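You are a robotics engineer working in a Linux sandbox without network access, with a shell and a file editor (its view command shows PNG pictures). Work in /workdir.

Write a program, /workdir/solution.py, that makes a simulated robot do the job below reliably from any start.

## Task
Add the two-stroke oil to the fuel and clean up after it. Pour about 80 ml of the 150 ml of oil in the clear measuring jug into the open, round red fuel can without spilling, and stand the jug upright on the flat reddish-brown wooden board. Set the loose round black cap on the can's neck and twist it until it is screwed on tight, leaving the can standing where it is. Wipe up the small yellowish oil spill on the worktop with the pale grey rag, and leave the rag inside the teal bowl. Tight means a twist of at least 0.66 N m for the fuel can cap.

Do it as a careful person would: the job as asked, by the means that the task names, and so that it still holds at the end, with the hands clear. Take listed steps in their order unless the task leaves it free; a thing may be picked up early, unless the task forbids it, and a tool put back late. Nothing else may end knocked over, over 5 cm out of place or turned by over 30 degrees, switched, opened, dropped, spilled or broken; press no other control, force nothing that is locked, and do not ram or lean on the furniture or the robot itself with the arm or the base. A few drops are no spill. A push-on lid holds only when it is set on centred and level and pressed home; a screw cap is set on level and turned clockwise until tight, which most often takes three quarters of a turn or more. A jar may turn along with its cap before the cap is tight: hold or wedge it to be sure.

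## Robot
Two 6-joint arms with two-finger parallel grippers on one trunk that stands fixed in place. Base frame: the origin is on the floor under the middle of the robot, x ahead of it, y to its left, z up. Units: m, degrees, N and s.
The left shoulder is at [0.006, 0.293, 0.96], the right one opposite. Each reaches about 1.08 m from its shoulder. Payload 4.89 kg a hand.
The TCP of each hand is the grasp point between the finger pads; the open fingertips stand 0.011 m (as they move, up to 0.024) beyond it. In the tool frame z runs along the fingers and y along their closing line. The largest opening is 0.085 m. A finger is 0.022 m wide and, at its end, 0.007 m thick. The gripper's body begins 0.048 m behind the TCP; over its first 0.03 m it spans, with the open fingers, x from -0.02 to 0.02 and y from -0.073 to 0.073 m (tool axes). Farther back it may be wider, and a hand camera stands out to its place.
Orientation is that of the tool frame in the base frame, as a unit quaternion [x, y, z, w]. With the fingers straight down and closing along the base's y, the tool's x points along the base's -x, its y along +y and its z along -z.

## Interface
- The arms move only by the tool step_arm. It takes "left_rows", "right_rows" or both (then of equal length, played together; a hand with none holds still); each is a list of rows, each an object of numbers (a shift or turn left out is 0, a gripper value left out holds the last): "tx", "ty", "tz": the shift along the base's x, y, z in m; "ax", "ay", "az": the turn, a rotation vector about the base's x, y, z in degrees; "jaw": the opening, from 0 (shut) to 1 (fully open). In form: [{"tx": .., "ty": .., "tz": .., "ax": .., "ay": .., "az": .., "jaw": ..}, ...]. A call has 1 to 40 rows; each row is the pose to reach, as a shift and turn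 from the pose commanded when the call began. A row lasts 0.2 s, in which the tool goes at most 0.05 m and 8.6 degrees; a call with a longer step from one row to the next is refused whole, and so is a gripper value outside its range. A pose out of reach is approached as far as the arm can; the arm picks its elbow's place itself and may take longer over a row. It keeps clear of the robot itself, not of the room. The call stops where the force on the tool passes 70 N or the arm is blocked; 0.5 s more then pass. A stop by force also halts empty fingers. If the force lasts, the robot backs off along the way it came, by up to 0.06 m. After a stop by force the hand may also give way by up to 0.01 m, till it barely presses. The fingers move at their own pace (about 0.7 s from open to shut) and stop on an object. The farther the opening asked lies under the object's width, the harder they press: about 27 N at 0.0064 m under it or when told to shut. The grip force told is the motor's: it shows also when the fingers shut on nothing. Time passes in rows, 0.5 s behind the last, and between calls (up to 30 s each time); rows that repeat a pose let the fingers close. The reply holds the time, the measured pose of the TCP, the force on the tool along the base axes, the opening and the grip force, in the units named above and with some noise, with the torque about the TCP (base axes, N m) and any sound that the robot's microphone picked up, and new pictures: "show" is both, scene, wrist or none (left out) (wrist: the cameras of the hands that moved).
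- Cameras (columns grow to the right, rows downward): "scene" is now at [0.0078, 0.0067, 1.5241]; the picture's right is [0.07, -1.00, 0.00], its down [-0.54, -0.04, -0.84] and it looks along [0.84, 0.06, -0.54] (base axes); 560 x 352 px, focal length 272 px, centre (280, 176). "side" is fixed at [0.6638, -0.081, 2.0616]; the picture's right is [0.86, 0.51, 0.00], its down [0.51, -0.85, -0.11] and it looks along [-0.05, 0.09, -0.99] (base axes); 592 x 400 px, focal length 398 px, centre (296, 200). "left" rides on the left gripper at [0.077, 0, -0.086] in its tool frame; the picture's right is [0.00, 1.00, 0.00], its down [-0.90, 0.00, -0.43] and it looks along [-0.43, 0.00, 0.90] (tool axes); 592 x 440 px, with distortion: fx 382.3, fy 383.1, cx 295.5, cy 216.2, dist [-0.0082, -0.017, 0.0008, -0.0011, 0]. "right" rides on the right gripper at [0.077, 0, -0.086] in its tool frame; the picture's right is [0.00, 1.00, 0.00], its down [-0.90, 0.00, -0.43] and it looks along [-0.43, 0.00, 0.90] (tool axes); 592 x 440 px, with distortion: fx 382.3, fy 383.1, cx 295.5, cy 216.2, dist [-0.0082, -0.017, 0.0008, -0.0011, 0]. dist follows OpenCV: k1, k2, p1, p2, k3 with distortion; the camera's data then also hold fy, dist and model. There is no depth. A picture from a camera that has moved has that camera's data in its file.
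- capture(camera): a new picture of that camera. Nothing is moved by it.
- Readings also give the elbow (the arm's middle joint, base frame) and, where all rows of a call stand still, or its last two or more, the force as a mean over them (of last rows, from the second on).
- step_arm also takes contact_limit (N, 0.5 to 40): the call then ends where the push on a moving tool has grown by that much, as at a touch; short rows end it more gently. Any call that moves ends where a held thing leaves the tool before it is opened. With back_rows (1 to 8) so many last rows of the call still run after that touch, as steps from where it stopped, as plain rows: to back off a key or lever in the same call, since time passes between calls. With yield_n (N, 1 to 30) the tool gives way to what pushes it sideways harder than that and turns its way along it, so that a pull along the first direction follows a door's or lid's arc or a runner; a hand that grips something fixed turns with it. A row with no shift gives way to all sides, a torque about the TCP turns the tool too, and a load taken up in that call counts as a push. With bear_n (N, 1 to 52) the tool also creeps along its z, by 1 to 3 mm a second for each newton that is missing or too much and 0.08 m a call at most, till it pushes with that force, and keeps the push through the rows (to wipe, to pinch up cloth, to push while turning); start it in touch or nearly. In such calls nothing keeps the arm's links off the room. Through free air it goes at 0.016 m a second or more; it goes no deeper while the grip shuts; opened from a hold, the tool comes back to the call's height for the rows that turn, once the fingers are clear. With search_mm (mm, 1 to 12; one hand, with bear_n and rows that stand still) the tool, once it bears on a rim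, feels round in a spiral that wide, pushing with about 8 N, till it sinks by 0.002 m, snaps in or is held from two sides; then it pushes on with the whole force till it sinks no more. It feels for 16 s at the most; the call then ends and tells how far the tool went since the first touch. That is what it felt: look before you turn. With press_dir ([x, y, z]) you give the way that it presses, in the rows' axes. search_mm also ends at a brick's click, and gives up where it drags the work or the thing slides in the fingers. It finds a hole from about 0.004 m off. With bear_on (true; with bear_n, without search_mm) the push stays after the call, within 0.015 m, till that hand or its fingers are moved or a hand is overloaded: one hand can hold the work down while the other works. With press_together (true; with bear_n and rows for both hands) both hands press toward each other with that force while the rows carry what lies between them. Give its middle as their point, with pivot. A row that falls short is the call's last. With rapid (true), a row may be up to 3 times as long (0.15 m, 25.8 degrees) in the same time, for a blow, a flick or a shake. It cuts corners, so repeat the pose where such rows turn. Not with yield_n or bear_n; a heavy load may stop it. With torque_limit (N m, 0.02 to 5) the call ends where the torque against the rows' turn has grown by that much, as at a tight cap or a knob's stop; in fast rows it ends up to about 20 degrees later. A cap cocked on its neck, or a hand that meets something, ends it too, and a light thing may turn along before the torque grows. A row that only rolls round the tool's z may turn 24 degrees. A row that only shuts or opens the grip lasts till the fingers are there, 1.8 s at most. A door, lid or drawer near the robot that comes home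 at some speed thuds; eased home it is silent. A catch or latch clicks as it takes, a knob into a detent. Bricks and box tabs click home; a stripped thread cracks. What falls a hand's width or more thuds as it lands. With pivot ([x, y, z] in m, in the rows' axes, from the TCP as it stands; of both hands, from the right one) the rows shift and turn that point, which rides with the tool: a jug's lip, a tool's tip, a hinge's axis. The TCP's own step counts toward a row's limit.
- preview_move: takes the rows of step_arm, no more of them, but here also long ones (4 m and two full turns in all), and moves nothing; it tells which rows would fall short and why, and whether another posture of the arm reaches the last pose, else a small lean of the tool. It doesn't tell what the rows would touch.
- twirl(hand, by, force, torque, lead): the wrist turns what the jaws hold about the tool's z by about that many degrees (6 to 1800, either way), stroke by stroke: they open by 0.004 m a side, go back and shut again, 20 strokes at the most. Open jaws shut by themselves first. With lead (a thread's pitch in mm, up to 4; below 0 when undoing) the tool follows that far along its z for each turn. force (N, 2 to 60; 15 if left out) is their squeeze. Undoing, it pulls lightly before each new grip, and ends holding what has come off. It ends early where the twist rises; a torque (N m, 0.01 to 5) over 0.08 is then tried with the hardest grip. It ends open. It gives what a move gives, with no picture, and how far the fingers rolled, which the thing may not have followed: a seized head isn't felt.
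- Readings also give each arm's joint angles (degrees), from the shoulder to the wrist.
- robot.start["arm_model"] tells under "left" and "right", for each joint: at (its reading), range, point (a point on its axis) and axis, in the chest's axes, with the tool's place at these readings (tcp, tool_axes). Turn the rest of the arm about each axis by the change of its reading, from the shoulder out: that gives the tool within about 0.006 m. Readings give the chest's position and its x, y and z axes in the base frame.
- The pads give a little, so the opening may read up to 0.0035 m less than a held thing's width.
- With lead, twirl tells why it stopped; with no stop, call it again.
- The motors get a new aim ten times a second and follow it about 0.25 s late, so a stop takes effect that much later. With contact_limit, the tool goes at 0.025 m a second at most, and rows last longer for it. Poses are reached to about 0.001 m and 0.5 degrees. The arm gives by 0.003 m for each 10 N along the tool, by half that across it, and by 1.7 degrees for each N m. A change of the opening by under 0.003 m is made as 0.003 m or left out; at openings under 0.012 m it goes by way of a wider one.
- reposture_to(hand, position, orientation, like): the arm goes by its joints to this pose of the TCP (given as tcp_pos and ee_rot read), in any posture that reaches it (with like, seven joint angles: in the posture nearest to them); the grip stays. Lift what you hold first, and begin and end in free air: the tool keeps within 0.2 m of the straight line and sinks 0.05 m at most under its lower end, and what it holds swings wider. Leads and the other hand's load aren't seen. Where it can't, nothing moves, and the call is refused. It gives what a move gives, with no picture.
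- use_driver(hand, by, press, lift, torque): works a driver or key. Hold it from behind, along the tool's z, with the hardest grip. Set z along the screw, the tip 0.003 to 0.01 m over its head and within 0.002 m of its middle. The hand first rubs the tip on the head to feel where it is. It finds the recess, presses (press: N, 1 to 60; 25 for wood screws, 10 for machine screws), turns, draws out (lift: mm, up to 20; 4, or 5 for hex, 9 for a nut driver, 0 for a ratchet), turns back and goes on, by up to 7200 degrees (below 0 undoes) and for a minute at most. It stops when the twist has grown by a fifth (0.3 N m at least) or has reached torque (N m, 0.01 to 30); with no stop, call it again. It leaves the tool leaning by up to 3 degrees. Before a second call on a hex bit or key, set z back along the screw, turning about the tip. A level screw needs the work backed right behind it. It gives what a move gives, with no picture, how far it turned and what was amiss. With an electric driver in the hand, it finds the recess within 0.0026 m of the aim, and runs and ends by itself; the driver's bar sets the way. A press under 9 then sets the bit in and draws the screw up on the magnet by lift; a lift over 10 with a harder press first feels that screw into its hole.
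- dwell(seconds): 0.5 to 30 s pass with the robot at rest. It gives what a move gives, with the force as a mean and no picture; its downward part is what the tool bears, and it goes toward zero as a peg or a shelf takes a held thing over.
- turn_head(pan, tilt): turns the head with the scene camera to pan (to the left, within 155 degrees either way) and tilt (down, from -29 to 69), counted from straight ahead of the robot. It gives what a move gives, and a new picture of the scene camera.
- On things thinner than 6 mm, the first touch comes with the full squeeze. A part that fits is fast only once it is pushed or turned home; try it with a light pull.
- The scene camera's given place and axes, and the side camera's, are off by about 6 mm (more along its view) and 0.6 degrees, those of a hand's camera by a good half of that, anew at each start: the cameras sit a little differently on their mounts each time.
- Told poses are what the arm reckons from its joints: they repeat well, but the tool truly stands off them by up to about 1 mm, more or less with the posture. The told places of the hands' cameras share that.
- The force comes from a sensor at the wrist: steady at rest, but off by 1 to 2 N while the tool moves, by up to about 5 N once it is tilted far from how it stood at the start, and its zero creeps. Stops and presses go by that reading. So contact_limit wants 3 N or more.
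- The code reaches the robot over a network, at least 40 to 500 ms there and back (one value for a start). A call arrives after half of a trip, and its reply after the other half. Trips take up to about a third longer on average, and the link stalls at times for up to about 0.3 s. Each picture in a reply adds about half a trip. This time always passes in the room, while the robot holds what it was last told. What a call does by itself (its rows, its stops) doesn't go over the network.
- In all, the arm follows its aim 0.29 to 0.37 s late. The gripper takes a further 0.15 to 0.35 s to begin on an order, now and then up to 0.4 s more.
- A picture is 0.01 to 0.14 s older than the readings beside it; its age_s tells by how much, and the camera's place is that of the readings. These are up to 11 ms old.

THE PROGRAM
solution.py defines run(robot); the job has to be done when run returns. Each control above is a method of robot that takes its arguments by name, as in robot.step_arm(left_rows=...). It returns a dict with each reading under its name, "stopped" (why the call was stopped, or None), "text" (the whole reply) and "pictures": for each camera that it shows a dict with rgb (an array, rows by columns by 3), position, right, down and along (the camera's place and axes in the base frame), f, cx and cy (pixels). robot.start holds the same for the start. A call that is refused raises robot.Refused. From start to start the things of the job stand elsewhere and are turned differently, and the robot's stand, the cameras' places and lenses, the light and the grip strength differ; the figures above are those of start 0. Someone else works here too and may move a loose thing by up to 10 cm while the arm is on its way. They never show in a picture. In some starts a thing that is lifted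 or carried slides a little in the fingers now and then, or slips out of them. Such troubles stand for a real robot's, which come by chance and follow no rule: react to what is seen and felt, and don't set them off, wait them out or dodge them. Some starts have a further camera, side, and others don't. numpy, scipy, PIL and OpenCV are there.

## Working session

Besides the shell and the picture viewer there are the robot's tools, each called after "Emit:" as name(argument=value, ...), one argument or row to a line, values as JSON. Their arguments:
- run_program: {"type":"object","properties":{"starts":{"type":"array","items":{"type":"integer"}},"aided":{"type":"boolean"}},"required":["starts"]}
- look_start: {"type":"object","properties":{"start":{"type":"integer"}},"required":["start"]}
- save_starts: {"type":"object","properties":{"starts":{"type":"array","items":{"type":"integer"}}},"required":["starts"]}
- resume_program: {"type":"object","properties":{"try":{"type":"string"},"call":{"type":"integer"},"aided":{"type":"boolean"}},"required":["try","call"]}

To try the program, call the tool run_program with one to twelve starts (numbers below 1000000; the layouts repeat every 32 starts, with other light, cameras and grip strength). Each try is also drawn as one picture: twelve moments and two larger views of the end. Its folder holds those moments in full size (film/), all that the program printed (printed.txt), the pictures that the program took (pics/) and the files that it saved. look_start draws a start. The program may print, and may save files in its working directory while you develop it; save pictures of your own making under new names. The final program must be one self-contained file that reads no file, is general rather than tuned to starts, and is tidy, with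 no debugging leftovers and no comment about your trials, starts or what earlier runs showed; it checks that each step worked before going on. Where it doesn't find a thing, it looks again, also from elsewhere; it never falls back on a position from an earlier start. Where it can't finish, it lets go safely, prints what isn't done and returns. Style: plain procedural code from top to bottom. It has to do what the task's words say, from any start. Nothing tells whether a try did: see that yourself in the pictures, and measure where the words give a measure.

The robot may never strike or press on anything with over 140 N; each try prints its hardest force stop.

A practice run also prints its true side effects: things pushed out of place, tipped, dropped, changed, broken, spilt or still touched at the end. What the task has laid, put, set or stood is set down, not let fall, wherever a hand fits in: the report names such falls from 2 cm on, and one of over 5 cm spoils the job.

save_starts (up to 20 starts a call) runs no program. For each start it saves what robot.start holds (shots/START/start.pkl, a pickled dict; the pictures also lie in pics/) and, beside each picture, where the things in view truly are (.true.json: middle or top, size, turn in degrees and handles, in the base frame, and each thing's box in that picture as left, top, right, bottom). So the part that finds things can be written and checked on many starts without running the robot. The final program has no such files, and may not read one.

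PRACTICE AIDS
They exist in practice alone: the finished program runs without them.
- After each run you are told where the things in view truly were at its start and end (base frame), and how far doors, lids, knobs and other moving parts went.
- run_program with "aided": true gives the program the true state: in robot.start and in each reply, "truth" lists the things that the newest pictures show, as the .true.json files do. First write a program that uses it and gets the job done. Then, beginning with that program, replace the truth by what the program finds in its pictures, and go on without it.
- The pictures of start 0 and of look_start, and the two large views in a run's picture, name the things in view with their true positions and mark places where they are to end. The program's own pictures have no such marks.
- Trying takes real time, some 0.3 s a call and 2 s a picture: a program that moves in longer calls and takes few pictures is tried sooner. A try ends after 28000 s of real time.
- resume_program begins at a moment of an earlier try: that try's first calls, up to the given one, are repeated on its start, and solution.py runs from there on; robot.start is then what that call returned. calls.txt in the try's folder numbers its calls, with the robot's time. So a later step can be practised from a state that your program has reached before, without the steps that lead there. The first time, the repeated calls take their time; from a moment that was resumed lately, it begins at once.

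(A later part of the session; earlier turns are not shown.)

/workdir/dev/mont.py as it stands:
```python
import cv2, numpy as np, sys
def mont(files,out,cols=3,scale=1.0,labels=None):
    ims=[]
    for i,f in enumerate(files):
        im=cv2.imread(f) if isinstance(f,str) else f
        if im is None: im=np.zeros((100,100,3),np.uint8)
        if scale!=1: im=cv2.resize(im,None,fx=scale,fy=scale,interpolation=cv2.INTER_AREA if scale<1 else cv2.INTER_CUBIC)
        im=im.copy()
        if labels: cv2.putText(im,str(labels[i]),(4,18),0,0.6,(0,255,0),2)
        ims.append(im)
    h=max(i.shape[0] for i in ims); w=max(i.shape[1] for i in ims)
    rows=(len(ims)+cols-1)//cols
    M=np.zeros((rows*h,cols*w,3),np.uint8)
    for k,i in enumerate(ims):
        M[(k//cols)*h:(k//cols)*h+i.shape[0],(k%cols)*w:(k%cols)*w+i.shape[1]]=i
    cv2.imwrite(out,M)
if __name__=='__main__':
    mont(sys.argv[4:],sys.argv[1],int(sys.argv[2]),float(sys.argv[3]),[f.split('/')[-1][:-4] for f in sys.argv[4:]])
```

```bash
cd /workdir/dev; cat main.py | head -420
```

```text
"""Pours the oil into the fuel can, stands the jug on the board, caps the can and wipes up the spill.

The head camera finds the things roughly. The hand cameras measure them from above, after each has
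calibrated its own mount. Lengths are in metres, volumes in millilitres.
"""
from types import SimpleNamespace

import cv2
import numpy as np
from scipy.ndimage import gaussian_filter1d, map_coordinates
from scipy.optimize import brentq, least_squares
from scipy.spatial.transform import Rotation

X, Y, Z = np.eye(3)
SIDE = {'left': 1, 'right': -1}
SHOULDER_Y = 0.293
BENCH_HEIGHT = 0.94                     # a first guess; the hand cameras measure it
CLEAR = 0.34                            # the hands travel this far above the worktop
TOOL_DOWN = np.diag([-1.0, 1.0, -1.0])
CAMERA_PLACE = np.array([0.077, 0.0, -0.086])
CAMERA_TILT = 25.5

POUR_ML, POUR_SHORT_ML, POUR_OVER_ML = 80.0, 7.0, 15.0
CAP_TIGHT, CAP_AIM = 0.72, 0.88         # N m: the least twist accepted, and the twist aimed at
TRIES = 5

# Shapes of the things. The jug's own axes: x toward the spout, z up, origin under its floor.
JUG_RIM, JUG_HEIGHT, JUG_SPOUT = 0.06, 0.145, 0.0117
JUG_BORE, JUG_FLARE, JUG_FLOOR = 0.0471, 0.077, 0.0052
JUG_LIP = np.array([JUG_RIM + JUG_SPOUT, 0.0, JUG_HEIGHT])
JUG_HANDLE = np.array([-0.0962, 0.0, 0.095])
JUG_SPOUT_LEAD = 1.0                    # degrees by which the spout pours sooner than a plain rim
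HANDLE_JAW = 0.27
CAN_BODY, CAN_SHOULDER, CAN_THROAT, CAN_NECK, CAN_HEIGHT = 0.0596, 0.13, 0.0272, 0.18, 0.2
CAP_FLAT, CAP_HEIGHT, CAP_SEAT = 0.033, 0.02, 0.203
BOARD_HEIGHT, BOWL_RIM = 0.019, 0.125

# For each thing: the height at which it shows, its sides, by how much they may differ, the finest
# detail that counts, and a rule on its redness r, blueness b and brightness g against the worktop.
LOOKS = {
    'jug': (0.02, (0.1, 0.1), 1.0, 0.02,
            lambda r, b, g: (g < -0.15) & (g > -1.2) & (b < -0.06) & (r > -0.08) & (r < 0.13 - 0.05 * b)),
    'can': (0.11, (0.12, 0.15), 1.0, 0.008, lambda r, b, g: (r > 0.35) & (np.abs(b) < 0.1 + 0.3 * r)),
    'cap': (0.01, (0.066, 0.072), 0.5, 0.014,
            lambda r, b, g: (g < -0.95) & (np.abs(r) < 0.6) & (np.abs(b) < 0.65)),
    'board': (BOARD_HEIGHT, (0.15, 0.26), 0.35, 0.02, lambda r, b, g: (r > 0.2) & (r < 0.62) & (b < -0.3)),
    'bowl': (0.045, (0.25, 0.25), 0.35, 0.02, lambda r, b, g: r < -0.6),
    'rag': (0.01, (0.13, 0.15), 1.3, 0.014,
            lambda r, b, g: (r < -0.035) & (r > -0.4) & (b > 0.08) & (g > -0.9)),
    'spill': (0.0, (0.055, 0.07), 1.2, 0.006,
              lambda r, b, g: (b < -0.15) & (r < 0.06) & (r > -0.2) & (g > -0.35)),
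}
CELL = 0.002
ANGLES = np.radians(np.arange(-180, 180, 3.0))


class Setback(Exception):
    """A step did not work out."""


# ---------------------------------------------------------------- geometry

def unit(vector):
    return vector / np.linalg.norm(vector, axis=-1, keepdims=True)


def turn(axis, degrees):
    return Rotation.from_rotvec(unit(axis) * degrees, degrees=True).as_matrix()


def spin_between(first, second):
    return Rotation.from_matrix(second @ first.T).as_rotvec(degrees=True)


def axes_from(z_axis, y_hint):
    z_axis = unit(z_axis)
    x_axis = unit(np.cross(y_hint, z_axis))
    return np.column_stack([x_axis, np.cross(z_axis, x_axis), z_axis])


def ways(angles):
    return np.stack([np.cos(angles), np.sin(angles), 0 * angles], -1)


def apart(first, second):
    """Distance seen from above."""
    return np.linalg.norm(first[..., :2] - second[..., :2], axis=-1)


def at_height(place, height):
    return np.array([place[0], place[1], height])


def from_shoulder(hand, place):
    return at_height(place, 0.0) - SIDE[hand] * SHOULDER_Y * Y


# ---------------------------------------------------------------- moving

def command(job, name, **arguments):
    reply = getattr(job.robot, name)(**arguments)
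    if 'left_tcp_pos' in reply:
        job.reading = reply
    return reply


def pose(job, hand):
    return np.array(job.reading[hand + '_tcp_pos']), Rotation.from_quat(job.reading[hand + '_ee_rot']).as_matrix()


def play(job, hand, rows, **options):
    """Plays the rows; tells whether a limit that was asked for ended them."""
    stopped = command(job, 'step_arm', **{hand + '_rows': rows}, **options)['stopped']
    if stopped and 'left the tool' in stopped:
        raise Setback(f'the {job.load.pop(hand, "load")} slipped out of the fingers')
    if stopped and not {'contact_limit', 'torque_limit'} & set(options):
        raise Setback(f'the {hand} hand was stopped on its way')
    return bool(stopped)


def move(job, hand, *stations, step=0.035, swing=7.0, jaw=None, rest=0, **options):
    """Goes through the poses in even steps; tells whether a limit that was asked for ended the move."""
    while stations:
        origin, origin_axes = place, axes = pose(job, hand)
        path = []
        for goal, goal_axes in stations:
            spin = spin_between(axes, goal_axes)
            count = int(max(np.linalg.norm(goal - place) / step, np.linalg.norm(spin) / swing) * 0.999) + 1
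            path += [(place + share * (goal - place), Rotation.from_rotvec(share * spin, degrees=True).as_matrix() @ axes)
                     for share in np.arange(1, count + 1) / count]
            place, axes = goal, goal_axes
        path += path[-1:] * rest
        rows = [dict(zip(('tx', 'ty', 'tz', 'ax', 'ay', 'az'), np.r_[p - origin, spin_between(origin_axes, a)].tolist()))
                for p, a in path[:40]]
        if play(job, hand, rows if jaw is None else [dict(row, jaw=jaw) for row in rows], **options):
            return True
        stations, rest = path[40:], 0
    return False


def shift(job, hand, by, **options):
    place, axes = pose(job, hand)
    return move(job, hand, (place + by, axes), **options)


def travel(job, hand, goal, goal_axes, **options):
    """Goes to a pose. A longer way leads over the things, a wide turn by way of the hand's middle position."""
    place, axes = pose(job, hand)
    floor = job.bench + CLEAR if apart(place, goal) > 0.1 else 0.0
    above, over = (p + max(0.0, floor - p[2]) * Z for p in (place, goal))
    halfway = [((above + over) / 2, TOOL_DOWN)] if np.linalg.norm(spin_between(axes, goal_axes)) > 120 else []
    move(job, hand, (above, axes), *halfway, (over, goal_axes), (goal, goal_axes), **options)


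def feel(job, hand, goal, goal_axes, force):
    """Moves slowly until the hand touches something; tells whether it did."""
    return move(job, hand, (goal, goal_axes), step=0.004, contact_limit=force)


def grip(job, hand, jaw):
    play(job, hand, [{'jaw': jaw}])
    return job.reading[hand + '_grip_width']


def park(job, hand):
    travel(job, hand, np.array([0.4, SIDE[hand] * 0.45, job.bench + 0.4]), TOOL_DOWN)


# ---------------------------------------------------------------- pictures

def remounted(view, mount):
    """The view with its camera shifted and turned a little on its mount."""
    return dict(view, eye=view['eye'] + view['axes'] @ mount[:3],
                axes=view['axes'] @ Rotation.from_rotvec(mount[3:]).as_matrix())


def capture(job, camera):
    picture = command(job, 'capture', camera=camera)['pictures'][camera]
    view = {'camera': camera, 'rgb': picture['rgb'].astype(np.float32), 'eye': np.array(picture['position']),
            'axes': np.column_stack([picture['right'], picture['down'], picture['along']]),
            'focal': np.array([picture['f'], picture.get('fy', picture['f'])]),
            'centre': np.array([picture['cx'], picture['cy']]), 'lens': picture.get('dist', np.zeros(5))}
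    return remounted(view, job.mount.get(camera, np.zeros(6)))


def aim(job, hand, eye, target, heading=0.0):
    """Brings the hand's camera to the eye point, looking at the target."""
    axes = axes_from(target - eye, turn(Z, heading) @ Y) @ turn(Y, CAMERA_TILT)
    travel(job, hand, eye - axes @ CAMERA_PLACE, axes, rest=1)


def look_toward(job, hand, place):
    """A picture of the place from high up, a little on the shoulder's side of it."""
    outward = from_shoulder(hand, place)
    back = max(0.11, np.linalg.norm(outward) - 0.66)
    eye = at_height(place, job.bench + 0.41) - back * unit(outward)
    aim(job, hand, eye, place + 0.04 * X)
    return capture(job, hand)


def look_down(job, hand, kind, place, swing=0.0, aside=0.0):
    """A picture from straight above the thing that stands at the place."""
    beyond = max(0.0, np.linalg.norm(from_shoulder(hand, place)) - 0.62)
    heading = SIDE[hand] * min(45 + 500 * beyond + swing, 135)
    eye = place + 0.33 * Z if kind == 'jug' else at_height(place, job.bench + 0.38)
    aim(job, hand, eye, place + aside * turn(Z, heading) @ Y, heading)
    return capture(job, hand)


def project(view, points):
    local = (points - view['eye']) @ view['axes']
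    depth = np.maximum(local[..., 2], 1e-3)
    x, y = local[..., 0] / depth, local[..., 1] / depth
    k1, k2, p1, p2, k3 = view['lens']
    r2 = np.minimum(x * x + y * y, 2.0)
    gain = 1 + r2 * (k1 + r2 * (k2 + r2 * k3))
    u = x * gain + 2 * p1 * x * y + p2 * (r2 + 2 * x * x)
    v = y * gain + 2 * p2 * x * y + p1 * (r2 + 2 * y * y)
    return np.stack([u, v], -1) * view['focal'] + view['centre']


def sample(image, pixels, order=1):
    return map_coordinates(image, [pixels[..., 1], pixels[..., 0]], order=order, mode='nearest')


def channel(rgb, name):
    red, green, blue = np.moveaxis(rgb, -1, 0)
    return {'light': np.log(green + 6), 'redness': np.log((red + 6) / (green + 6)),
            'blueness': np.log((blue + 6) / (green + 6)), 'red': red / 100, 'blue': blue / 100,
            'not red': (green - red) / 100}[name]


# ---------------------------------------------------------------- finding things by their colour

def plan(view, height):
    """The picture laid on a level grid: its points, their colour against the worktop, and which are seen."""
    xs, ys = np.meshgrid(np.arange(0.3, 1.1, CELL), np.arange(-0.8, 0.8, CELL), indexing='ij')
    points = np.dstack([xs, ys, np.full(xs.shape, height)])
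    u, v = np.moveaxis(project(view, points).astype(np.float32), -1, 0)
    rows, columns = view['rgb'].shape[:2]
    seen = (u > 0) & (u < columns - 1) & (v > 0) & (v < rows - 1)
    if view['camera'] != 'scene':
        seen &= (v < 255) | (np.abs(u - view['centre'][0]) < 105)
    rgb = cv2.remap(cv2.GaussianBlur(view['rgb'], (0, 0), 1.0), u, v, cv2.INTER_LINEAR)
    colour = np.dstack([channel(rgb, name) for name in ('redness', 'blueness', 'light')])
    wood = np.median(colour[seen], 0)
    for _ in range(3):
        alike = seen & (np.abs(colour - wood) < [0.08, 0.1, 0.6]).all(-1)
        wood = np.median(colour[alike], 0) if alike.any() else wood
    return points, colour - wood, seen


def patches(job, view, kind, near):
    """The patches in the picture that have the thing's colour, the likeliest first."""
    height, usual, leeway, finest, rule = LOOKS[kind]
    points, colour, seen = plan(view, job.bench + height)
    mask = (rule(*np.moveaxis(colour, -1, 0)) & seen).astype(np.uint8)
    mask = cv2.morphologyEx(mask, cv2.MORPH_CLOSE, np.ones((3, 3)))
    brush = cv2.getStructuringElement(cv2.MORPH_ELLIPSE, (int(finest / CELL) | 1,) * 2)
    mask = cv2.morphologyEx(mask, cv2.MORPH_OPEN, brush)
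    bare = (np.abs(colour) < [0.1, 0.15, 0.7]).all(-1) & seen
    found = []
    for contour in cv2.findContours(mask, cv2.RETR_EXTERNAL, cv2.CHAIN_APPROX_NONE)[0]:
        inside = cv2.drawContours(np.zeros_like(mask), [contour], -1, 1, cv2.FILLED)
        around = cv2.dilate(inside, np.ones((15, 15))) > cv2.dilate(inside, np.ones((7, 7)))
        (column, row), sides, _ = cv2.minAreaRect(contour)
        middle = points[0, 0] + np.array([row * CELL, column * CELL, -height])
        misfit = np.abs(np.log((np.sort(sides) + 1) * CELL / usual)).sum()
        found.append({'middle': middle, 'cells': points[inside > 0], 'fits': misfit < leeway,
                      'doubt': misfit + 1.5 * apart(middle, near) - bare[around].mean()})
    return sorted(found, key=lambda patch: patch['doubt'])


def survey(job, pan):
    command(job, 'turn_head', pan=pan, tilt=40)
    return capture(job, 'scene')


def guesses(job, hand, kind):
    """Places to look for the thing: where it was last seen, where the head sees its like, across the worktop."""
    ahead = np.array([0.62, 0.0, job.bench])
    if kind in job.place:
        yield job.place[kind]
    else:
        yield from (patch['middle'] for patch in patches(job, job.overview, kind, ahead)[:2])
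    for pan in (0, 30, -30):
        park(job, hand)
        yield from (patch['middle'] for patch in patches(job, survey(job, pan), kind, job.place.get(kind, ahead))[:2])
    for across in (0.0, 0.3, -0.25):
        yield ahead + SIDE[hand] * across * Y


def sight(job, hand, kind, place):
    """Looks for the thing near the place with the hand's camera; gives its patch or None."""
    for _ in range(3):
        found = patches(job, look_toward(job, hand, place), kind, place)
        if not found:
            break
        if apart(found[0]['middle'], place) < 0.05:
            return found[0] if found[0]['fits'] else None
        place = found[0]['middle']
    return None


def find(job, hand, kind):
    for place in guesses(job, hand, kind):
        patch = sight(job, hand, kind, place)
        if patch:
            job.place[kind] = patch['middle']
            return patch
    raise Setback(f'the {kind} is not to be seen')


# ---------------------------------------------------------------- measuring things by their outlines
# A thing is an array: x, y, z of its foot, its turn; for the jug also its lean about x and y, and the oil level.

def jug_axes(jug):
    return Rotation.from_rotvec([jug[4], jug[5], 0]).as_matrix() @ turn(Z, np.degrees(jug[3]))


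def jug_rim(angles):
    return JUG_RIM + JUG_SPOUT * np.exp(-(angles / 0.312) ** 2)


def outlines(kind, thing):
    """The thing's outlines as seen from above, each with the channel that rises outward across it."""
    ring = ways(ANGLES)
    if kind == 'can':
        return [(thing[:3] + CAN_BODY * ring + CAN_SHOULDER * Z, 'not red'),
                (thing[:3] + CAN_THROAT * ring + CAN_NECK * Z, 'redness')]
    if kind == 'cap':
        radii = CAP_FLAT / np.cos((ANGLES + np.pi / 12) % (np.pi / 6) - np.pi / 12)
        return [(thing[:3] + radii[:, None] * ways(ANGLES + thing[3]) + CAP_HEIGHT * Z, 'red')]
    axes = jug_axes(thing)
    rise = ring @ axes[2]
    heights = ((thing[6] * axes[2, 2] - JUG_BORE * rise) / (axes[2, 2] + JUG_FLARE * rise))[:, None]
    rim = jug_rim(ANGLES)[:, None] * ring + JUG_HEIGHT * Z
    oil = (JUG_BORE + JUG_FLARE * heights) * ring + heights * Z
    return [(thing[:3] + rim @ axes.T, 'light'), (thing[:3] + oil @ axes.T, 'blue')]


def trace(view, points, name, reach):
    """The steepest rise within reach (pixels) of each point, and the outline's normal there (zero if none)."""
    pixels = project(view, points)
    along = unit(np.roll(pixels, -1, 0) - np.roll(pixels, 1, 0))
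    normals = np.column_stack([-along[:, 1], along[:, 0]])
    offsets = np.arange(-reach - 3, reach + 3.01, 0.1)
    profiles = sample(channel(view['rgb'], name), pixels[:, None] + offsets[:, None] * normals[:, None], 3)
    profiles = gaussian_filter1d(profiles, 0.6, axis=0, mode='wrap')
    slopes = gaussian_filter1d(profiles, 6, axis=1, order=1)[:, 30:-30]
    best = slopes.argmax(1)
    sound = (best > 0) & (best < slopes.shape[1] - 1) & (slopes.max(1) > 0.0012)
    return pixels + offsets[30 + best, None] * normals, normals * sound[:, None]


def fit(views, kind, guess, spread, reaches, mount_spread=np.full(6, 1e-7)):
    """Fits the thing and the camera's mount to the views; also gives the share of each outline that was met."""
    start, spread = np.r_[guess, np.zeros(6)], np.r_[spread, mount_spread]
    steps = np.zeros(len(start))

    def curves(steps):
        values = start + steps * spread
        shapes = outlines(kind, values[:-6])
        return [(remounted(view, values[-6:]), points, name) for view in views for points, name in shapes]

    def misses(steps):
        return np.array([((project(view, points) - found) * normals).sum(1)
                         for (view, points, _), (found, normals) in zip(curves(steps), edges)])

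    def costs(steps):
        scaled = misses(steps).ravel() / (0.15 * reach + 0.15)
        return np.r_[0.3 * np.sign(scaled) * np.sqrt(np.log1p(scaled ** 2)), steps]

    for reach in reaches:
        edges = [trace(*curve, reach) for curve in curves(steps)]
        steps = least_squares(costs, steps, x_scale='jac', max_nfev=25).x
    met = (np.abs(misses(steps)) < 1.2) & np.array([normals.any(1) for _, normals in edges])
    values = start + steps * spread
    return values[:-6], values[-6:], met.mean(1).reshape(len(views), -1)


def rim_contrast(view, middles, rim):
    """How well the picture shows the two faint steps of the clear rim along these points."""
    light = cv2.GaussianBlur(channel(view['rgb'], 'light'), (0, 0), 1.0)
    a, b, c, d = (sample(light, project(view, middles + rim + by * unit(rim))) for by in (0.001, -0.001, -0.002, -0.0036))
    return (np.clip(a - b, -0.1, 0.15) + np.clip(c - d, -0.1, 0.1)).mean(-1)


def guess_jug(view, place):
    """Searches near the place for the rim, and round the rim for the spout."""
    middle = place + JUG_HEIGHT * Z
    for across, step in ((17, 0.0015), (3, 0.0005)):
        shifts = np.arange(-across, across + 1) * step
        grid = middle + np.stack(np.meshgrid(shifts, shifts, np.arange(-5, 6) * 2 * step), -1).reshape(-1, 3)
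        middle = grid[rim_contrast(view, grid[:, None], JUG_RIM * ways(ANGLES[::3])).argmax()]
    arc = np.linspace(-0.36, 0.36, 25)
    arcs = ways(ANGLES[:, None] + arc)
    spouts = rim_contrast(view, middle, arcs * jug_rim(arc)[:, None]) - rim_contrast(view, middle, arcs * JUG_RIM)
    return np.r_[middle - JUG_HEIGHT * Z, ANGLES[spouts.argmax()], 0.0, 0.0, 0.02]


def good_fit(kind, met):
    return met.min() > 0.5 if kind == 'jug' else met.max() > 0.35


def fit_near(view, kind, place):
    """The thing near the place in a picture from above, or None."""
    if kind == 'jug':
        jug = guess_jug(view, place)
        jug = fit([view], kind, jug, [0.01, 0.01, 1e-7, 1e-7, 0.1, 0.1, 0.01], (1.5,))[0]
        thing, _, met = fit([view], kind, jug, [0.01, 0.01, 0.01, 0.1, 0.1, 0.1, 0.01], (3, 1.5, 1.5))
    elif kind == 'can':
        thing, _, met = fit([view], kind, place, [0.02, 0.02, 0.003], (20, 8, 3, 2))
    else:
        fits = [fit([view], kind, np.r_[place, phase], [0.02, 0.02, 0.003, 0.2], (25, 8, 3, 2)) for phase in (0, 0.26)]
        thing, _, met = max(fits, key=lambda result: result[2].min())
    return thing if good_fit(kind, met) else None


def calibrate(job, hand, kind, thing):
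```

```bash
cd /workdir/dev; sed -n '421,900p' main.py
```

```text
    """Finds the camera's mount and the worktop's height from views of one thing with the hand turned."""
    views = [look_down(job, hand, kind, thing[:3], swing, aside)
             for swing, aside in ((-60, 0), (0, 0.095), (0, -0.095), (60, 0), (0, 0))]
    spread = np.array([0.01, 0.01, 0.02, 0.1, 1e-7, 1e-7, 0.01])[:len(thing)]
    thing = np.where(spread > 1e-6, thing, 0.0)
    thing, mount, met = fit(views, kind, thing, spread, (20, 8, 3, 1.5, 1.5), [0.003, 0.003, 0.005] + [0.006] * 3)
    if met.min() < 0.4:
        raise Setback(f'the views of the {kind} do not agree')
    job.mount[hand], job.bench = mount, thing[2]
    return thing


def centre_on(job, hand, kind, place):
    """Brings the camera straight above the thing near the place and measures it; None if it is not there."""
    for _ in range(3):
        thing = fit_near(look_down(job, hand, kind, place), kind, place)
        if thing is None or apart(thing, place) < 0.008:
            return thing
        place = at_height(thing, place[2])
    return None


def measure(job, hand, kind):
    thing = centre_on(job, hand, kind, job.place[kind]) if kind in job.place else None
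    places = guesses(job, hand, kind)
    while thing is None:
        place = next(places, None)
        if place is None:
            raise Setback(f'the {kind} is not to be seen')
        patch = sight(job, hand, kind, place)
        thing = centre_on(job, hand, kind, patch['middle']) if patch else None
    job.place[kind] = thing[:3]
    if hand not in job.mount:
        thing = calibrate(job, hand, kind, thing)
        job.place[kind] = thing[:3]
    return thing


# ---------------------------------------------------------------- the jug

def oil_ml(level):
    """The oil in the upright jug when it stands at this level."""
    bottom, top = (JUG_BORE + JUG_FLARE * height for height in (JUG_FLOOR, level))
    return 1e6 * np.pi * (top ** 3 - bottom ** 3) / (3 * JUG_FLARE)


def tilt_keeping(ml):
    """The tilt at which so much oil stays behind the rim."""
    heights = np.linspace(JUG_FLOOR, JUG_HEIGHT, 300)
    radii = JUG_BORE + JUG_FLARE * heights

    def kept(degrees):
        edge = np.clip((radii[-1] - (JUG_HEIGHT - heights) / np.tan(np.radians(degrees))) / radii, -1, 1)
        return 1e6 * np.mean(radii ** 2 * (np.arccos(edge) - edge * np.sqrt(1 - edge ** 2))) * (JUG_HEIGHT - JUG_FLOOR)

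    return brentq(lambda degrees: kept(degrees) - np.clip(ml, 1.0, 1000.0), 5.0, 90.0)


def note_hold(job, foot, axes):
    """Notes where the jug sits in the right hand."""
    place, tool = pose(job, 'right')
    job.hold = (tool.T @ (foot - place), tool.T @ axes)


def tool_for(job, foot, axes):
    """The right hand's pose that puts the jug it holds at this pose."""
    tool = axes @ job.hold[1].T
    return foot - tool @ job.hold[0], tool


def jug_across(job, degrees=0.0):
    """The upright jug's axes when the hand that holds it points ahead, or so far to the left of that."""
    return turn(Z, degrees + 90 * np.sign(job.hold[1][1, 0]))


def take_jug(job):
    """Takes the handle's bar from the side, one finger between it and the jug, while the left camera watches."""
    jug = measure(job, 'left', 'jug')
    job.jug_axes = axes = turn(Z, np.degrees(jug[3]))
    side = np.sign(from_shoulder('right', jug) @ -axes[:, 1])
    tool = axes @ turn(-Y, 3) @ axes_from(-side * Y - np.tan(np.radians(25)) * Z, side * X)
    handle = jug[:3] + axes @ JUG_HANDLE - 0.009 * tool[:, 2]
    travel(job, 'right', handle - 0.16 * tool[:, 2] + 0.06 * Z, tool, jaw=HANDLE_JAW)
    for gap in (0.055, 0.0):
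        if move(job, 'right', (handle - gap * tool[:, 2], tool), step=0.005, contact_limit=6):
            raise Setback('the hand met something on its way to the handle')
        again = fit_near(capture(job, 'left'), 'jug', jug[:3])
        if again is None or apart(again[:3] + jug_axes(again) @ JUG_HANDLE, jug[:3] + axes @ JUG_HANDLE) > 0.004:
            raise Setback('the jug has been moved')
    width = grip(job, 'right', 0.0)
    note_hold(job, jug[:3], axes)
    job.load['right'] = 'jug'
    if not 0.006 < width < 0.015:
        raise Setback('the fingers have not got the handle')
    shift(job, 'right', 0.03 * Z, step=0.008)


def gauge(job):
    """Holds the jug upright under the left camera, notes how it sits in the hand, and gives the oil in it."""
    foot = job.place['jug'] + 0.03 * Z
    for _ in range(4):
        travel(job, 'right', *tool_for(job, foot, job.jug_axes), step=0.025)
        jug = fit_near(look_down(job, 'left', 'jug', foot), 'jug', foot)
        if jug is None:
            break
        note_hold(job, jug[:3], jug_axes(jug))
        if abs(np.degrees(np.arcsin(-job.hold[1][2, 2])) - 25) > 12:
            raise Setback('the jug has slid in the fingers')
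        if np.linalg.norm(jug[:3] - foot) < 0.002 and np.degrees(np.hypot(jug[4], jug[5])) < 0.8:
            return oil_ml(jug[6])
    raise Setback('the oil in the jug cannot be gauged')


def can_in_place(view, can):
    """Whether the picture is red all along the inside of the can's expected outline."""
    red = cv2.morphologyEx((channel(view['rgb'], 'redness') > 0.65).astype(np.uint8), cv2.MORPH_CLOSE, np.ones((9, 9)))
    rings = [can + height * Z + (CAN_BODY - 0.007) * ways(ANGLES) for height in (0.012, 0.06, CAN_SHOULDER - 0.01)]
    return sample(red, project(view, np.array(rings)), 0).mean() > 0.93


def tip_jug(job, degrees):
    """Tips the jug over the can's mouth, turning it about its lip, and rights it when the oil has run."""
    can, upright = job.place['can'], jug_across(job)

    def tipped(angle):
        axes, away = upright @ turn(Y, angle), max(0.0, 1 - angle / 54)
        lip = at_height(can, job.bench + CAN_HEIGHT + 0.02 + 0.17 * away) - (0.004 + 0.025 * away) * upright[:, 0]
        return tool_for(job, lip - axes @ JUG_LIP, axes)

    eye = np.array([0.47, max(can[1], job.place['jug'][1]) + 0.32, job.bench + 0.36])
    aim(job, 'left', eye, can + 0.14 * Z + 0.06 * X)
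    travel(job, 'right', *tipped(0), step=0.025)
    if not can_in_place(capture(job, 'left'), can):
        raise Setback('the can has been moved')
    first_drops = min(tilt_keeping(job.oil) - 4, degrees - 2)
    try:
        move(job, 'right', *[tipped(angle) for angle in np.linspace(2, first_drops, 30)], rest=2)
        move(job, 'right', *[tipped(angle) for angle in np.r_[np.arange(first_drops, degrees, 0.4), degrees]])
        command(job, 'dwell', seconds=4)
    finally:
        if 'right' in job.load:
            reached = np.degrees(np.arccos((pose(job, 'right')[1] @ job.hold[1])[2, 2]))
            move(job, 'right', *[tipped(angle) for angle in np.linspace(reached, 0, 36)[1:]])


def set_jug_down(job, foot, axes):
    """Stands the jug down, and draws the fingers out level from under the top of its handle."""
    goal, tool = tool_for(job, foot, axes)
    travel(job, 'right', goal + 0.03 * Z, tool, step=0.025)
    move(job, 'right', (goal - 0.025 * Z, tool), step=0.002, contact_limit=7)
    job.place['jug'] = foot
    grip(job, 'right', HANDLE_JAW)
    del job.load['right']
    shift(job, 'right', -0.012 * Z, step=0.004, contact_limit=5)
    shift(job, 'right', -0.06 * unit(at_height(tool[:, 2], 0.0)), step=0.008)
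    shift(job, 'right', 0.15 * Z - 0.04 * tool[:, 2])


def pour_oil(job):
    measure(job, 'right', 'can')
    park(job, 'right')
    take_jug(job)
    for _ in range(4):
        job.oil = gauge(job)
        job.full = job.full or job.oil
        poured = job.full - job.oil
        if poured > POUR_ML - POUR_SHORT_ML:
            print(f'Poured {poured:.0f} ml of {job.full:.0f} ml.')
            if poured > POUR_ML + POUR_OVER_ML:
                print('That is more than was asked for.')
            return
        lead = JUG_SPOUT_LEAD if job.tipped is None else tilt_keeping(job.oil) - job.tipped
        degrees = tilt_keeping(job.full - POUR_ML) - lead
        tip_jug(job, degrees)
        job.tipped = degrees
    raise Setback('too little oil has run')


def stand_jug(job):
    if 'right' not in job.load:
        take_jug(job)
        gauge(job)
    foot = find(job, 'left', 'board')['middle'] + BOARD_HEIGHT * Z
    park(job, 'left')

    def room(axes):
        place, tool = tool_for(job, foot, axes)
        return min(0.18, apart(place - np.linspace(0, 0.35, 15)[:, None] * tool[:, 2], job.place['can']).min())

    set_jug_down(job, foot, max((jug_across(job, degrees) for degrees in (15, 0, 30, -15, 45, -30, 60)), key=room))
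    jug = centre_on(job, 'right', 'jug', foot)
    if jug is None or apart(jug, foot) > 0.025 or np.degrees(np.hypot(jug[4], jug[5])) > 4:
        raise Setback('the jug does not stand on the board')


# ---------------------------------------------------------------- the cap

def hold_can(job):
    """Takes the can's neck from the side with the left hand, so that it cannot turn."""
    neck = at_height(measure(job, 'left', 'can'), job.bench + CAN_HEIGHT - 0.016)
    forward = unit(from_shoulder('left', neck))
    tool = axes_from(forward - np.tan(np.radians(10)) * Z, np.cross(Z, forward))
    move(job, 'left', (neck - 0.12 * forward + 0.12 * Z, tool), (neck - 0.08 * tool[:, 2], tool), jaw=1.0)
    if feel(job, 'left', neck, tool, 6):
        raise Setback('the hand met something on its way to the neck')
    job.load['left'] = 'can'
    if not 0.055 < grip(job, 'left', 0.0) < 0.072:
        raise Setback('the fingers have not got the neck')


def release_can(job):
    grip(job, 'left', 1.0)
    del job.load['left']
    shift(job, 'left', -0.1 * pose(job, 'left')[1][:, 2], step=0.015)


def grip_cap(job, top, flats, heading):
    """Grips the cap from above by two flats, with the hand turned about as far as the heading."""
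    tool = turn(Z, heading + (np.degrees(flats) - heading + 15) % 30 - 15) @ TOOL_DOWN
    move(job, 'right', (at_height(top, job.bench + 0.29), TOOL_DOWN), (at_height(top, job.bench + 0.27), tool),
         (top + 0.025 * Z, tool), jaw=1.0)
    if feel(job, 'right', top, tool, 6) or not 0.058 < grip(job, 'right', 0.0) < 0.072:
        grip(job, 'right', 1.0)
        raise Setback('the fingers have not got the cap')
    return tool


def seat_cap(job, cap, seat):
    """Carries the cap to the neck and lets it settle level there."""
    top = at_height(cap, (seat[2] if apart(cap, seat) < 0.03 else job.bench) + CAP_HEIGHT)
    toward = seat - top
    tool = grip_cap(job, top, cap[3], np.clip(np.degrees(np.arctan2(toward[1], toward[0])), -110, 110))
    job.load['right'] = 'cap'
    over = seat + (CAP_HEIGHT + 0.03) * Z
    move(job, 'right', (at_height(top, over[2]), tool), (over, tool), step=0.03, rest=1)
    if not move(job, 'right', (seat + (CAP_HEIGHT - 0.01) * Z, tool), step=0.002, contact_limit=5):
        raise Setback('the cap has not met the neck')
    grip(job, 'right', 1.0)
    del job.load['right']
    job.place['cap'] = seat
    shift(job, 'right', 0.05 * Z, step=0.015)


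def twist(job, degrees, rate, **options):
    """Turns the cap clockwise under a light push, by so many degrees a row; gives the twist against it."""
    play(job, 'right', [{'az': -rate * (row + 1)} for row in range(round(degrees / rate))], bear_n=8, **options)
    return job.reading['right_ft_torque'][2]


def tighten_cap(job, cap, seat):
    flats = cap[3]
    for _ in range(4):
        start = grip_cap(job, seat + CAP_HEIGHT * Z, flats, 110)
        idle = job.reading['right_ft_torque'][2]
        turned = forced = most = torque = 0.0
        while turned < 200 and torque < CAP_AIM and forced < 16:
            before = pose(job, 'right')[1]
            if most < 0.25:
                torque = twist(job, 40, 2.0, torque_limit=0.25) - idle
            else:
                torque = twist(job, 1.5, 0.5) - idle
                forced += 1.5
            most = max(most, torque)
            turned -= spin_between(before, pose(job, 'right')[1])[2]
        flats -= np.radians(turned)
        grip(job, 'right', 1.0)
        shift(job, 'right', 0.05 * Z, step=0.015)
        if most > CAP_TIGHT:
            print(f'Tightened the cap to {most:.2f} N m.')
            return
    raise Setback('the cap does not get tight')


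def screw_cap_on(job):
    park(job, 'right')
    hold_can(job)
    seat = at_height(measure(job, 'right', 'can'), job.bench + CAP_SEAT)
    for _ in range(3):
        cap = measure(job, 'right', 'cap')
        if apart(cap, seat) < 0.003:
            break
        seat_cap(job, cap, seat)
    else:
        raise Setback('the cap does not sit in the middle of the neck')
    tighten_cap(job, cap, seat)
    cap = centre_on(job, 'right', 'cap', seat)
    if cap is None or apart(cap, seat) > 0.004:
        raise Setback('the cap does not sit right on the can')
    park(job, 'right')
    release_can(job)


# ---------------------------------------------------------------- the rag

def take_rag(job):
    """Presses the open fingers on the rag and pinches up a fold of it."""
    cells = find(job, 'left', 'rag')['cells']
    middle = at_height(cells[apart(cells, cells.mean(0)).argmin()], job.bench)
    travel(job, 'left', middle + 0.07 * Z, TOOL_DOWN, jaw=0.8)
    feel(job, 'left', middle, TOOL_DOWN, 4)
    play(job, 'left', [{'jaw': 0.8}] * 4, bear_n=12)
    play(job, 'left', [{'jaw': 0.0}] * 8, bear_n=12)
    job.load['left'] = 'rag'
    move(job, 'left', (middle + 0.22 * Z, TOOL_DOWN), step=0.02)
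    if job.reading['left_grip_width'] < 0.001:
        del job.load['left']
        raise Setback('the fingers have not got the rag')


def scrub(job, cells):
    """Presses the rag on the worktop and works it to and fro over the cells."""
    low, high = cells.min(0) - 0.008, cells.max(0) + 0.008
    lanes = np.linspace(low[1], high[1], int((high[1] - low[1]) / 0.02) + 2)
    corners = [(x, y) for index, y in enumerate(lanes) for x in (low[0], high[0])[::(-1) ** index]]
    middle = at_height((low + high) / 2, job.bench)
    travel(job, 'left', middle + 0.055 * Z, TOOL_DOWN, step=0.025)
    if not feel(job, 'left', middle - 0.005 * Z, TOOL_DOWN, 4):
        raise Setback('the rag has not met the worktop')
    height = pose(job, 'left')[0][2]
    move(job, 'left', *[(at_height(corner, height), TOOL_DOWN) for corner in corners + [middle]], step=0.015, bear_n=8)
    move(job, 'left', (middle + 0.22 * Z, TOOL_DOWN), step=0.02)


def oil_left(job, cells):
    """The cells of oil that remain there, seen past the rag that hangs from the hand."""
    middle = at_height(cells.mean(0), job.bench)
    for side in (1, -1):
        view = look_toward(job, 'left', middle + side * 0.19 * Y)
        points, colour, seen = plan(view, job.bench)
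        site = apart(points, middle) < apart(cells, middle).max() + 0.01
        hidden = ~seen | LOOKS['rag'][-1](*np.moveaxis(colour, -1, 0))
        if hidden[site].mean() < 0.05:
            near = [patch['cells'] for patch in patches(job, view, 'spill', middle) if apart(patch['middle'], middle) < 0.09]
            return np.concatenate(near) if near else None
    return cells


def wipe_spill(job):
    if job.spill is None:
        job.spill = find(job, 'left', 'spill')['cells']
    take_rag(job)
    for _ in range(3):
        scrub(job, job.spill)
        remains = oil_left(job, job.spill)
        if remains is None:
            return
        job.spill = remains
    raise Setback('some oil remains on the worktop')


def lay_down(job, hand, place):
    """Lowers what hangs from the fingers until it lies at the place, and lets go."""
    travel(job, hand, place + 0.2 * Z, TOOL_DOWN, step=0.025)
    move(job, hand, (place + 0.075 * Z, TOOL_DOWN), step=0.015)
    feel(job, hand, place + 0.015 * Z, TOOL_DOWN, 3)
    grip(job, hand, 0.7 if job.load.pop(hand) == 'rag' else 1.0)
    shift(job, hand, 0.15 * Z, step=0.02)


def stow_rag(job):
    bowl = find(job, 'right', 'bowl')['middle']
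    park(job, 'right')
    if 'left' not in job.load:
        take_rag(job)
    lay_down(job, 'left', bowl)
    job.place['rag'] = bowl
    grip(job, 'left', 1.0)
    bowl = find(job, 'left', 'bowl')['middle']
    if apart(find(job, 'left', 'rag')['cells'], bowl).max() > BOWL_RIM - 0.005:
        raise Setback('the rag does not lie inside the bowl')


# ---------------------------------------------------------------- the job

def let_go(job):
    """Puts down what the hands hold, where it came from, and takes them clear."""
    for hand in ('left', 'right'):
        load = job.load.get(hand)
        if load == 'can':
            release_can(job)
        elif load == 'jug':
            set_jug_down(job, job.place['jug'], job.jug_axes)
        elif load:
            lay_down(job, hand, job.place[load])
        else:
            if job.reading[hand + '_grip_width'] < 0.02:
                grip(job, hand, HANDLE_JAW)
            shift(job, hand, -0.07 * pose(job, hand)[1][:, 2], step=0.015)
        park(job, hand)
        grip(job, hand, 1.0)


def attempt(job, step):
    """Runs a step, anew after each setback; tells whether it got done."""
    for _ in range(TRIES):
        try:
            step(job)
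            return True
        except (Setback, job.robot.Refused) as trouble:
            print(f'Setback: {trouble}.')
        for _ in range(2):
            try:
                let_go(job)
                break
            except (Setback, job.robot.Refused) as trouble:
                print(f'Setback while letting go: {trouble}.')
    return False


def look_round(job):
    park(job, 'left')
    park(job, 'right')
    job.overview = survey(job, 0)


def withdraw(job):
    park(job, 'left')
    park(job, 'right')


def run(robot):
    job = SimpleNamespace(robot=robot, reading=robot.start, bench=BENCH_HEIGHT, mount={}, place={}, load={},
                          full=None, tipped=None, spill=None)
    steps = [(look_round, 'looking round'),
             (pour_oil, 'pouring the oil into the can'),
             (stand_jug, 'standing the jug on the board'),
             (screw_cap_on, 'screwing the cap on'),
             (wipe_spill, 'wiping up the spill'),
             (stow_rag, 'leaving the rag in the bowl'),
             (withdraw, 'taking the hands clear')]
    for index, (step, _) in enumerate(steps):
        if not attempt(job, step):
            print('Not done: ' + '; '.join(name for _, name in steps[index:]) + '.')
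            return
    print('All done.')
```

```bash
cd /workdir/dev; cat log_tail.py build.sh t8.py vw.py; ls; ls ../runs
```

```text
# ======== dev logging tail ========
import pickle as _pk, functools as _ft, time as _time
np.set_printoptions(precision=4, suppress=True, linewidth=170)
_LOG = []
_VIEWS = []
def _say(*a):
    _LOG.append(' '.join(str(x) for x in a)); open('log.txt', 'w').write('\n'.join(_LOG) + '\n')
def _wrap(name, fmt):
    f = globals()[name]
    def g(*a, **k):
        try:
            r = f(*a, **k)
        except Exception as e:
            _say('%6.1f' % _J[0].reading['t'], name, 'RAISED', repr(e)[:200]); raise
        t = fmt(r, *a, **k)
        if t is not None: _say('%6.1f' % _J[0].reading['t'], name, t)
        return r
    globals()[name] = g
_J = [None]
_cmd = command
def command(job, name, **k):
    _J[0] = job; r = _cmd(job, name, **k)
    if r.get('stopped'): _say('%6.1f' % r['t'], '  stop', r['stopped'][:110], [(h, np.array(r[h + '_tcp_pos'])) for h in SIDE if h + '_rows' in k])
    ex = [l for l in r['text'].split('\n') if any(w in l.lower() for w in ('sound', 'heard', 'short', 'reach')) and l != r.get('stopped')]
    if ex: _say('%6.1f' % r['t'], '  text', ex[0][:200])
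    return r
def _truth(job, n):
    for t in job.reading.get('truth', []):
        if t['name'] == n and 'centre' in t: return (t['centre'], t.get('yaw'), t.get('tilt'))
    return ''
_N = dict(jug='measuring jug', can='fuel can', cap='fuel can cap', rag='shop rag', board='cedar plaque', bowl='water pan', spill='')
def _keep(r, job, camera):
    _VIEWS.append(dict(r, rgb=r['rgb'].astype(np.uint8), t=job.reading['t'], bench=job.bench))
    _pk.dump(_VIEWS[-1], open('v%03d.pkl' % (len(_VIEWS) - 1), 'wb'))
_wrap('capture', _keep)
_wrap('fit', lambda r, views, kind, g, s, reaches, *a: '%s v%d %s met %s %s' % (kind, len(_VIEWS) - 1, r[0], r[2].min(0).round(2), _truth(_J[0], _N[kind])) if len(reaches) > 1 else None)
_wrap('calibrate', lambda r, job, hand, *a: '%s %s bench %.4f' % (hand, job.mount[hand], job.bench))
_wrap('sight', lambda r, job, hand, kind, place: '%s %s v%d %s -> %s' % (hand, kind, len(_VIEWS) - 1, place, r and (r['middle'], round(r['doubt'], 2))))
_wrap('gauge', lambda r, job: '%.1f ml, pitch %.1f' % (r, np.degrees(np.arcsin(-job.hold[1][2, 2]))))
_wrap('grip', lambda r, job, hand, jaw: '%s %.4f F %.1f' % (hand, r, job.reading[hand + '_grasp_force']) if jaw == 0 else None)
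_wrap('twist', lambda r, job, *a, **k: '%.2f z %.4f yaw %.1f w %.4f' % (r, pose(job, 'right')[0][2], spin_between(TOOL_DOWN, pose(job, 'right')[1])[2], job.reading['right_grip_width']))
_wrap('can_in_place', lambda r, *a: '%s v%d' % (r, len(_VIEWS) - 1))
_wrap('oil_left', lambda r, *a: '%s v%d' % (None if r is None else len(r), len(_VIEWS) - 1))
_wrap('tip_jug', lambda r, job, d: '%.2f' % d)
_wrap('take_rag', lambda r, job: '%.4f' % job.reading['left_grip_width'])
for _n in ('take_jug', 'set_jug_down', 'hold_can', 'seat_cap', 'pour_oil', 'stand_jug', 'screw_cap_on', 'wipe_spill', 'stow_rag', 'let_go'):
    _wrap(_n, lambda r, *a, **k: 'ok')
#!/bin/bash
# usage: build.sh [tail files]
cd /workdir/dev; cat main.py "$@" > ../solution.py; python3 -m py_compile ../solution.py && echo built
from main import *
from vw import view
import time
np.set_printoptions(precision=4,suppress=True,linewidth=170)
for i in (17,18):
    v=view('013_start5',i); place=np.array([0.5403,0.0717,0.9404]); m=place+JUG_HEIGHT*Z
    print('true',rim_contrast(v,m,JUG_RIM*ways(ANGLES[::3])),rim_contrast(v,m,JUG_RIM*ways(ANGLES)))
    for d in (.0005,.001,.0015): print(' off',d,rim_contrast(v,m+d*X,JUG_RIM*ways(ANGLES)),rim_contrast(v,m+3*d*Z,JUG_RIM*ways(ANGLES)))
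    t=time.time(); g=guess_jug(v,place); print(g,rim_contrast(v,g[:3]+JUG_HEIGHT*Z,JUG_RIM*ways(ANGLES[::3])),rim_contrast(v,g[:3]+JUG_HEIGHT*Z,JUG_RIM*ways(ANGLES)),time.time()-t)
    light=cv2.GaussianBlur(channel(v['rgb'],'light'),(0,0),1.0)
    print(np.array([np.median(sample(light,project(v,m+(JUG_RIM+o)*ways(ANGLES)))-sample(light,project(v,m+(JUG_RIM+.002)*ways(ANGLES)))) for o in np.arange(-.006,.003,.0005)]).round(2))
import pickle,sys,cv2,numpy as np
from mont import mont
def view(run,i):
    v=pickle.load(open(f'/workdir/runs/{run}/v{i:03d}.pkl','rb')); v['rgb']=v['rgb'].astype(np.float32); return v
if __name__=='__main__':
    run=sys.argv[1]; ids=[int(a) for a in sys.argv[4:]]
    mont([view(run,i)['rgb'].astype(np.uint8)[:,:,::-1] for i in ids],'/workdir/dev/m.png',int(sys.argv[2]),float(sys.argv[3]),ids)
__pycache__
aided1.py
base.py
build.sh
col.py
collect.py
jugmean.npy
kin.py
ld.py
log_tail.py
m.png
m1.png
m2.png
m3.png
main.py
mont.py
mounts.pkl
summ.py
t1.py
t2.py
t3.py
t4.py
t5.py
t6.py
t7.py
t8.py
vis.py
vol.py
vw.py
z.py
003_start0
004_start0
005_start0
006_start0
007_start0
008_start0
009_start1
009_start2
009_start3
009_start4
010_start10
010_start11
010_start12
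010_start5
010_start6
010_start7
010_start8
010_start9
011_start1
012_start10
012_start11
012_start2
012_start3
012_start4
012_start5
012_start6
012_start7
012_start8
012_start9
013_start5
```

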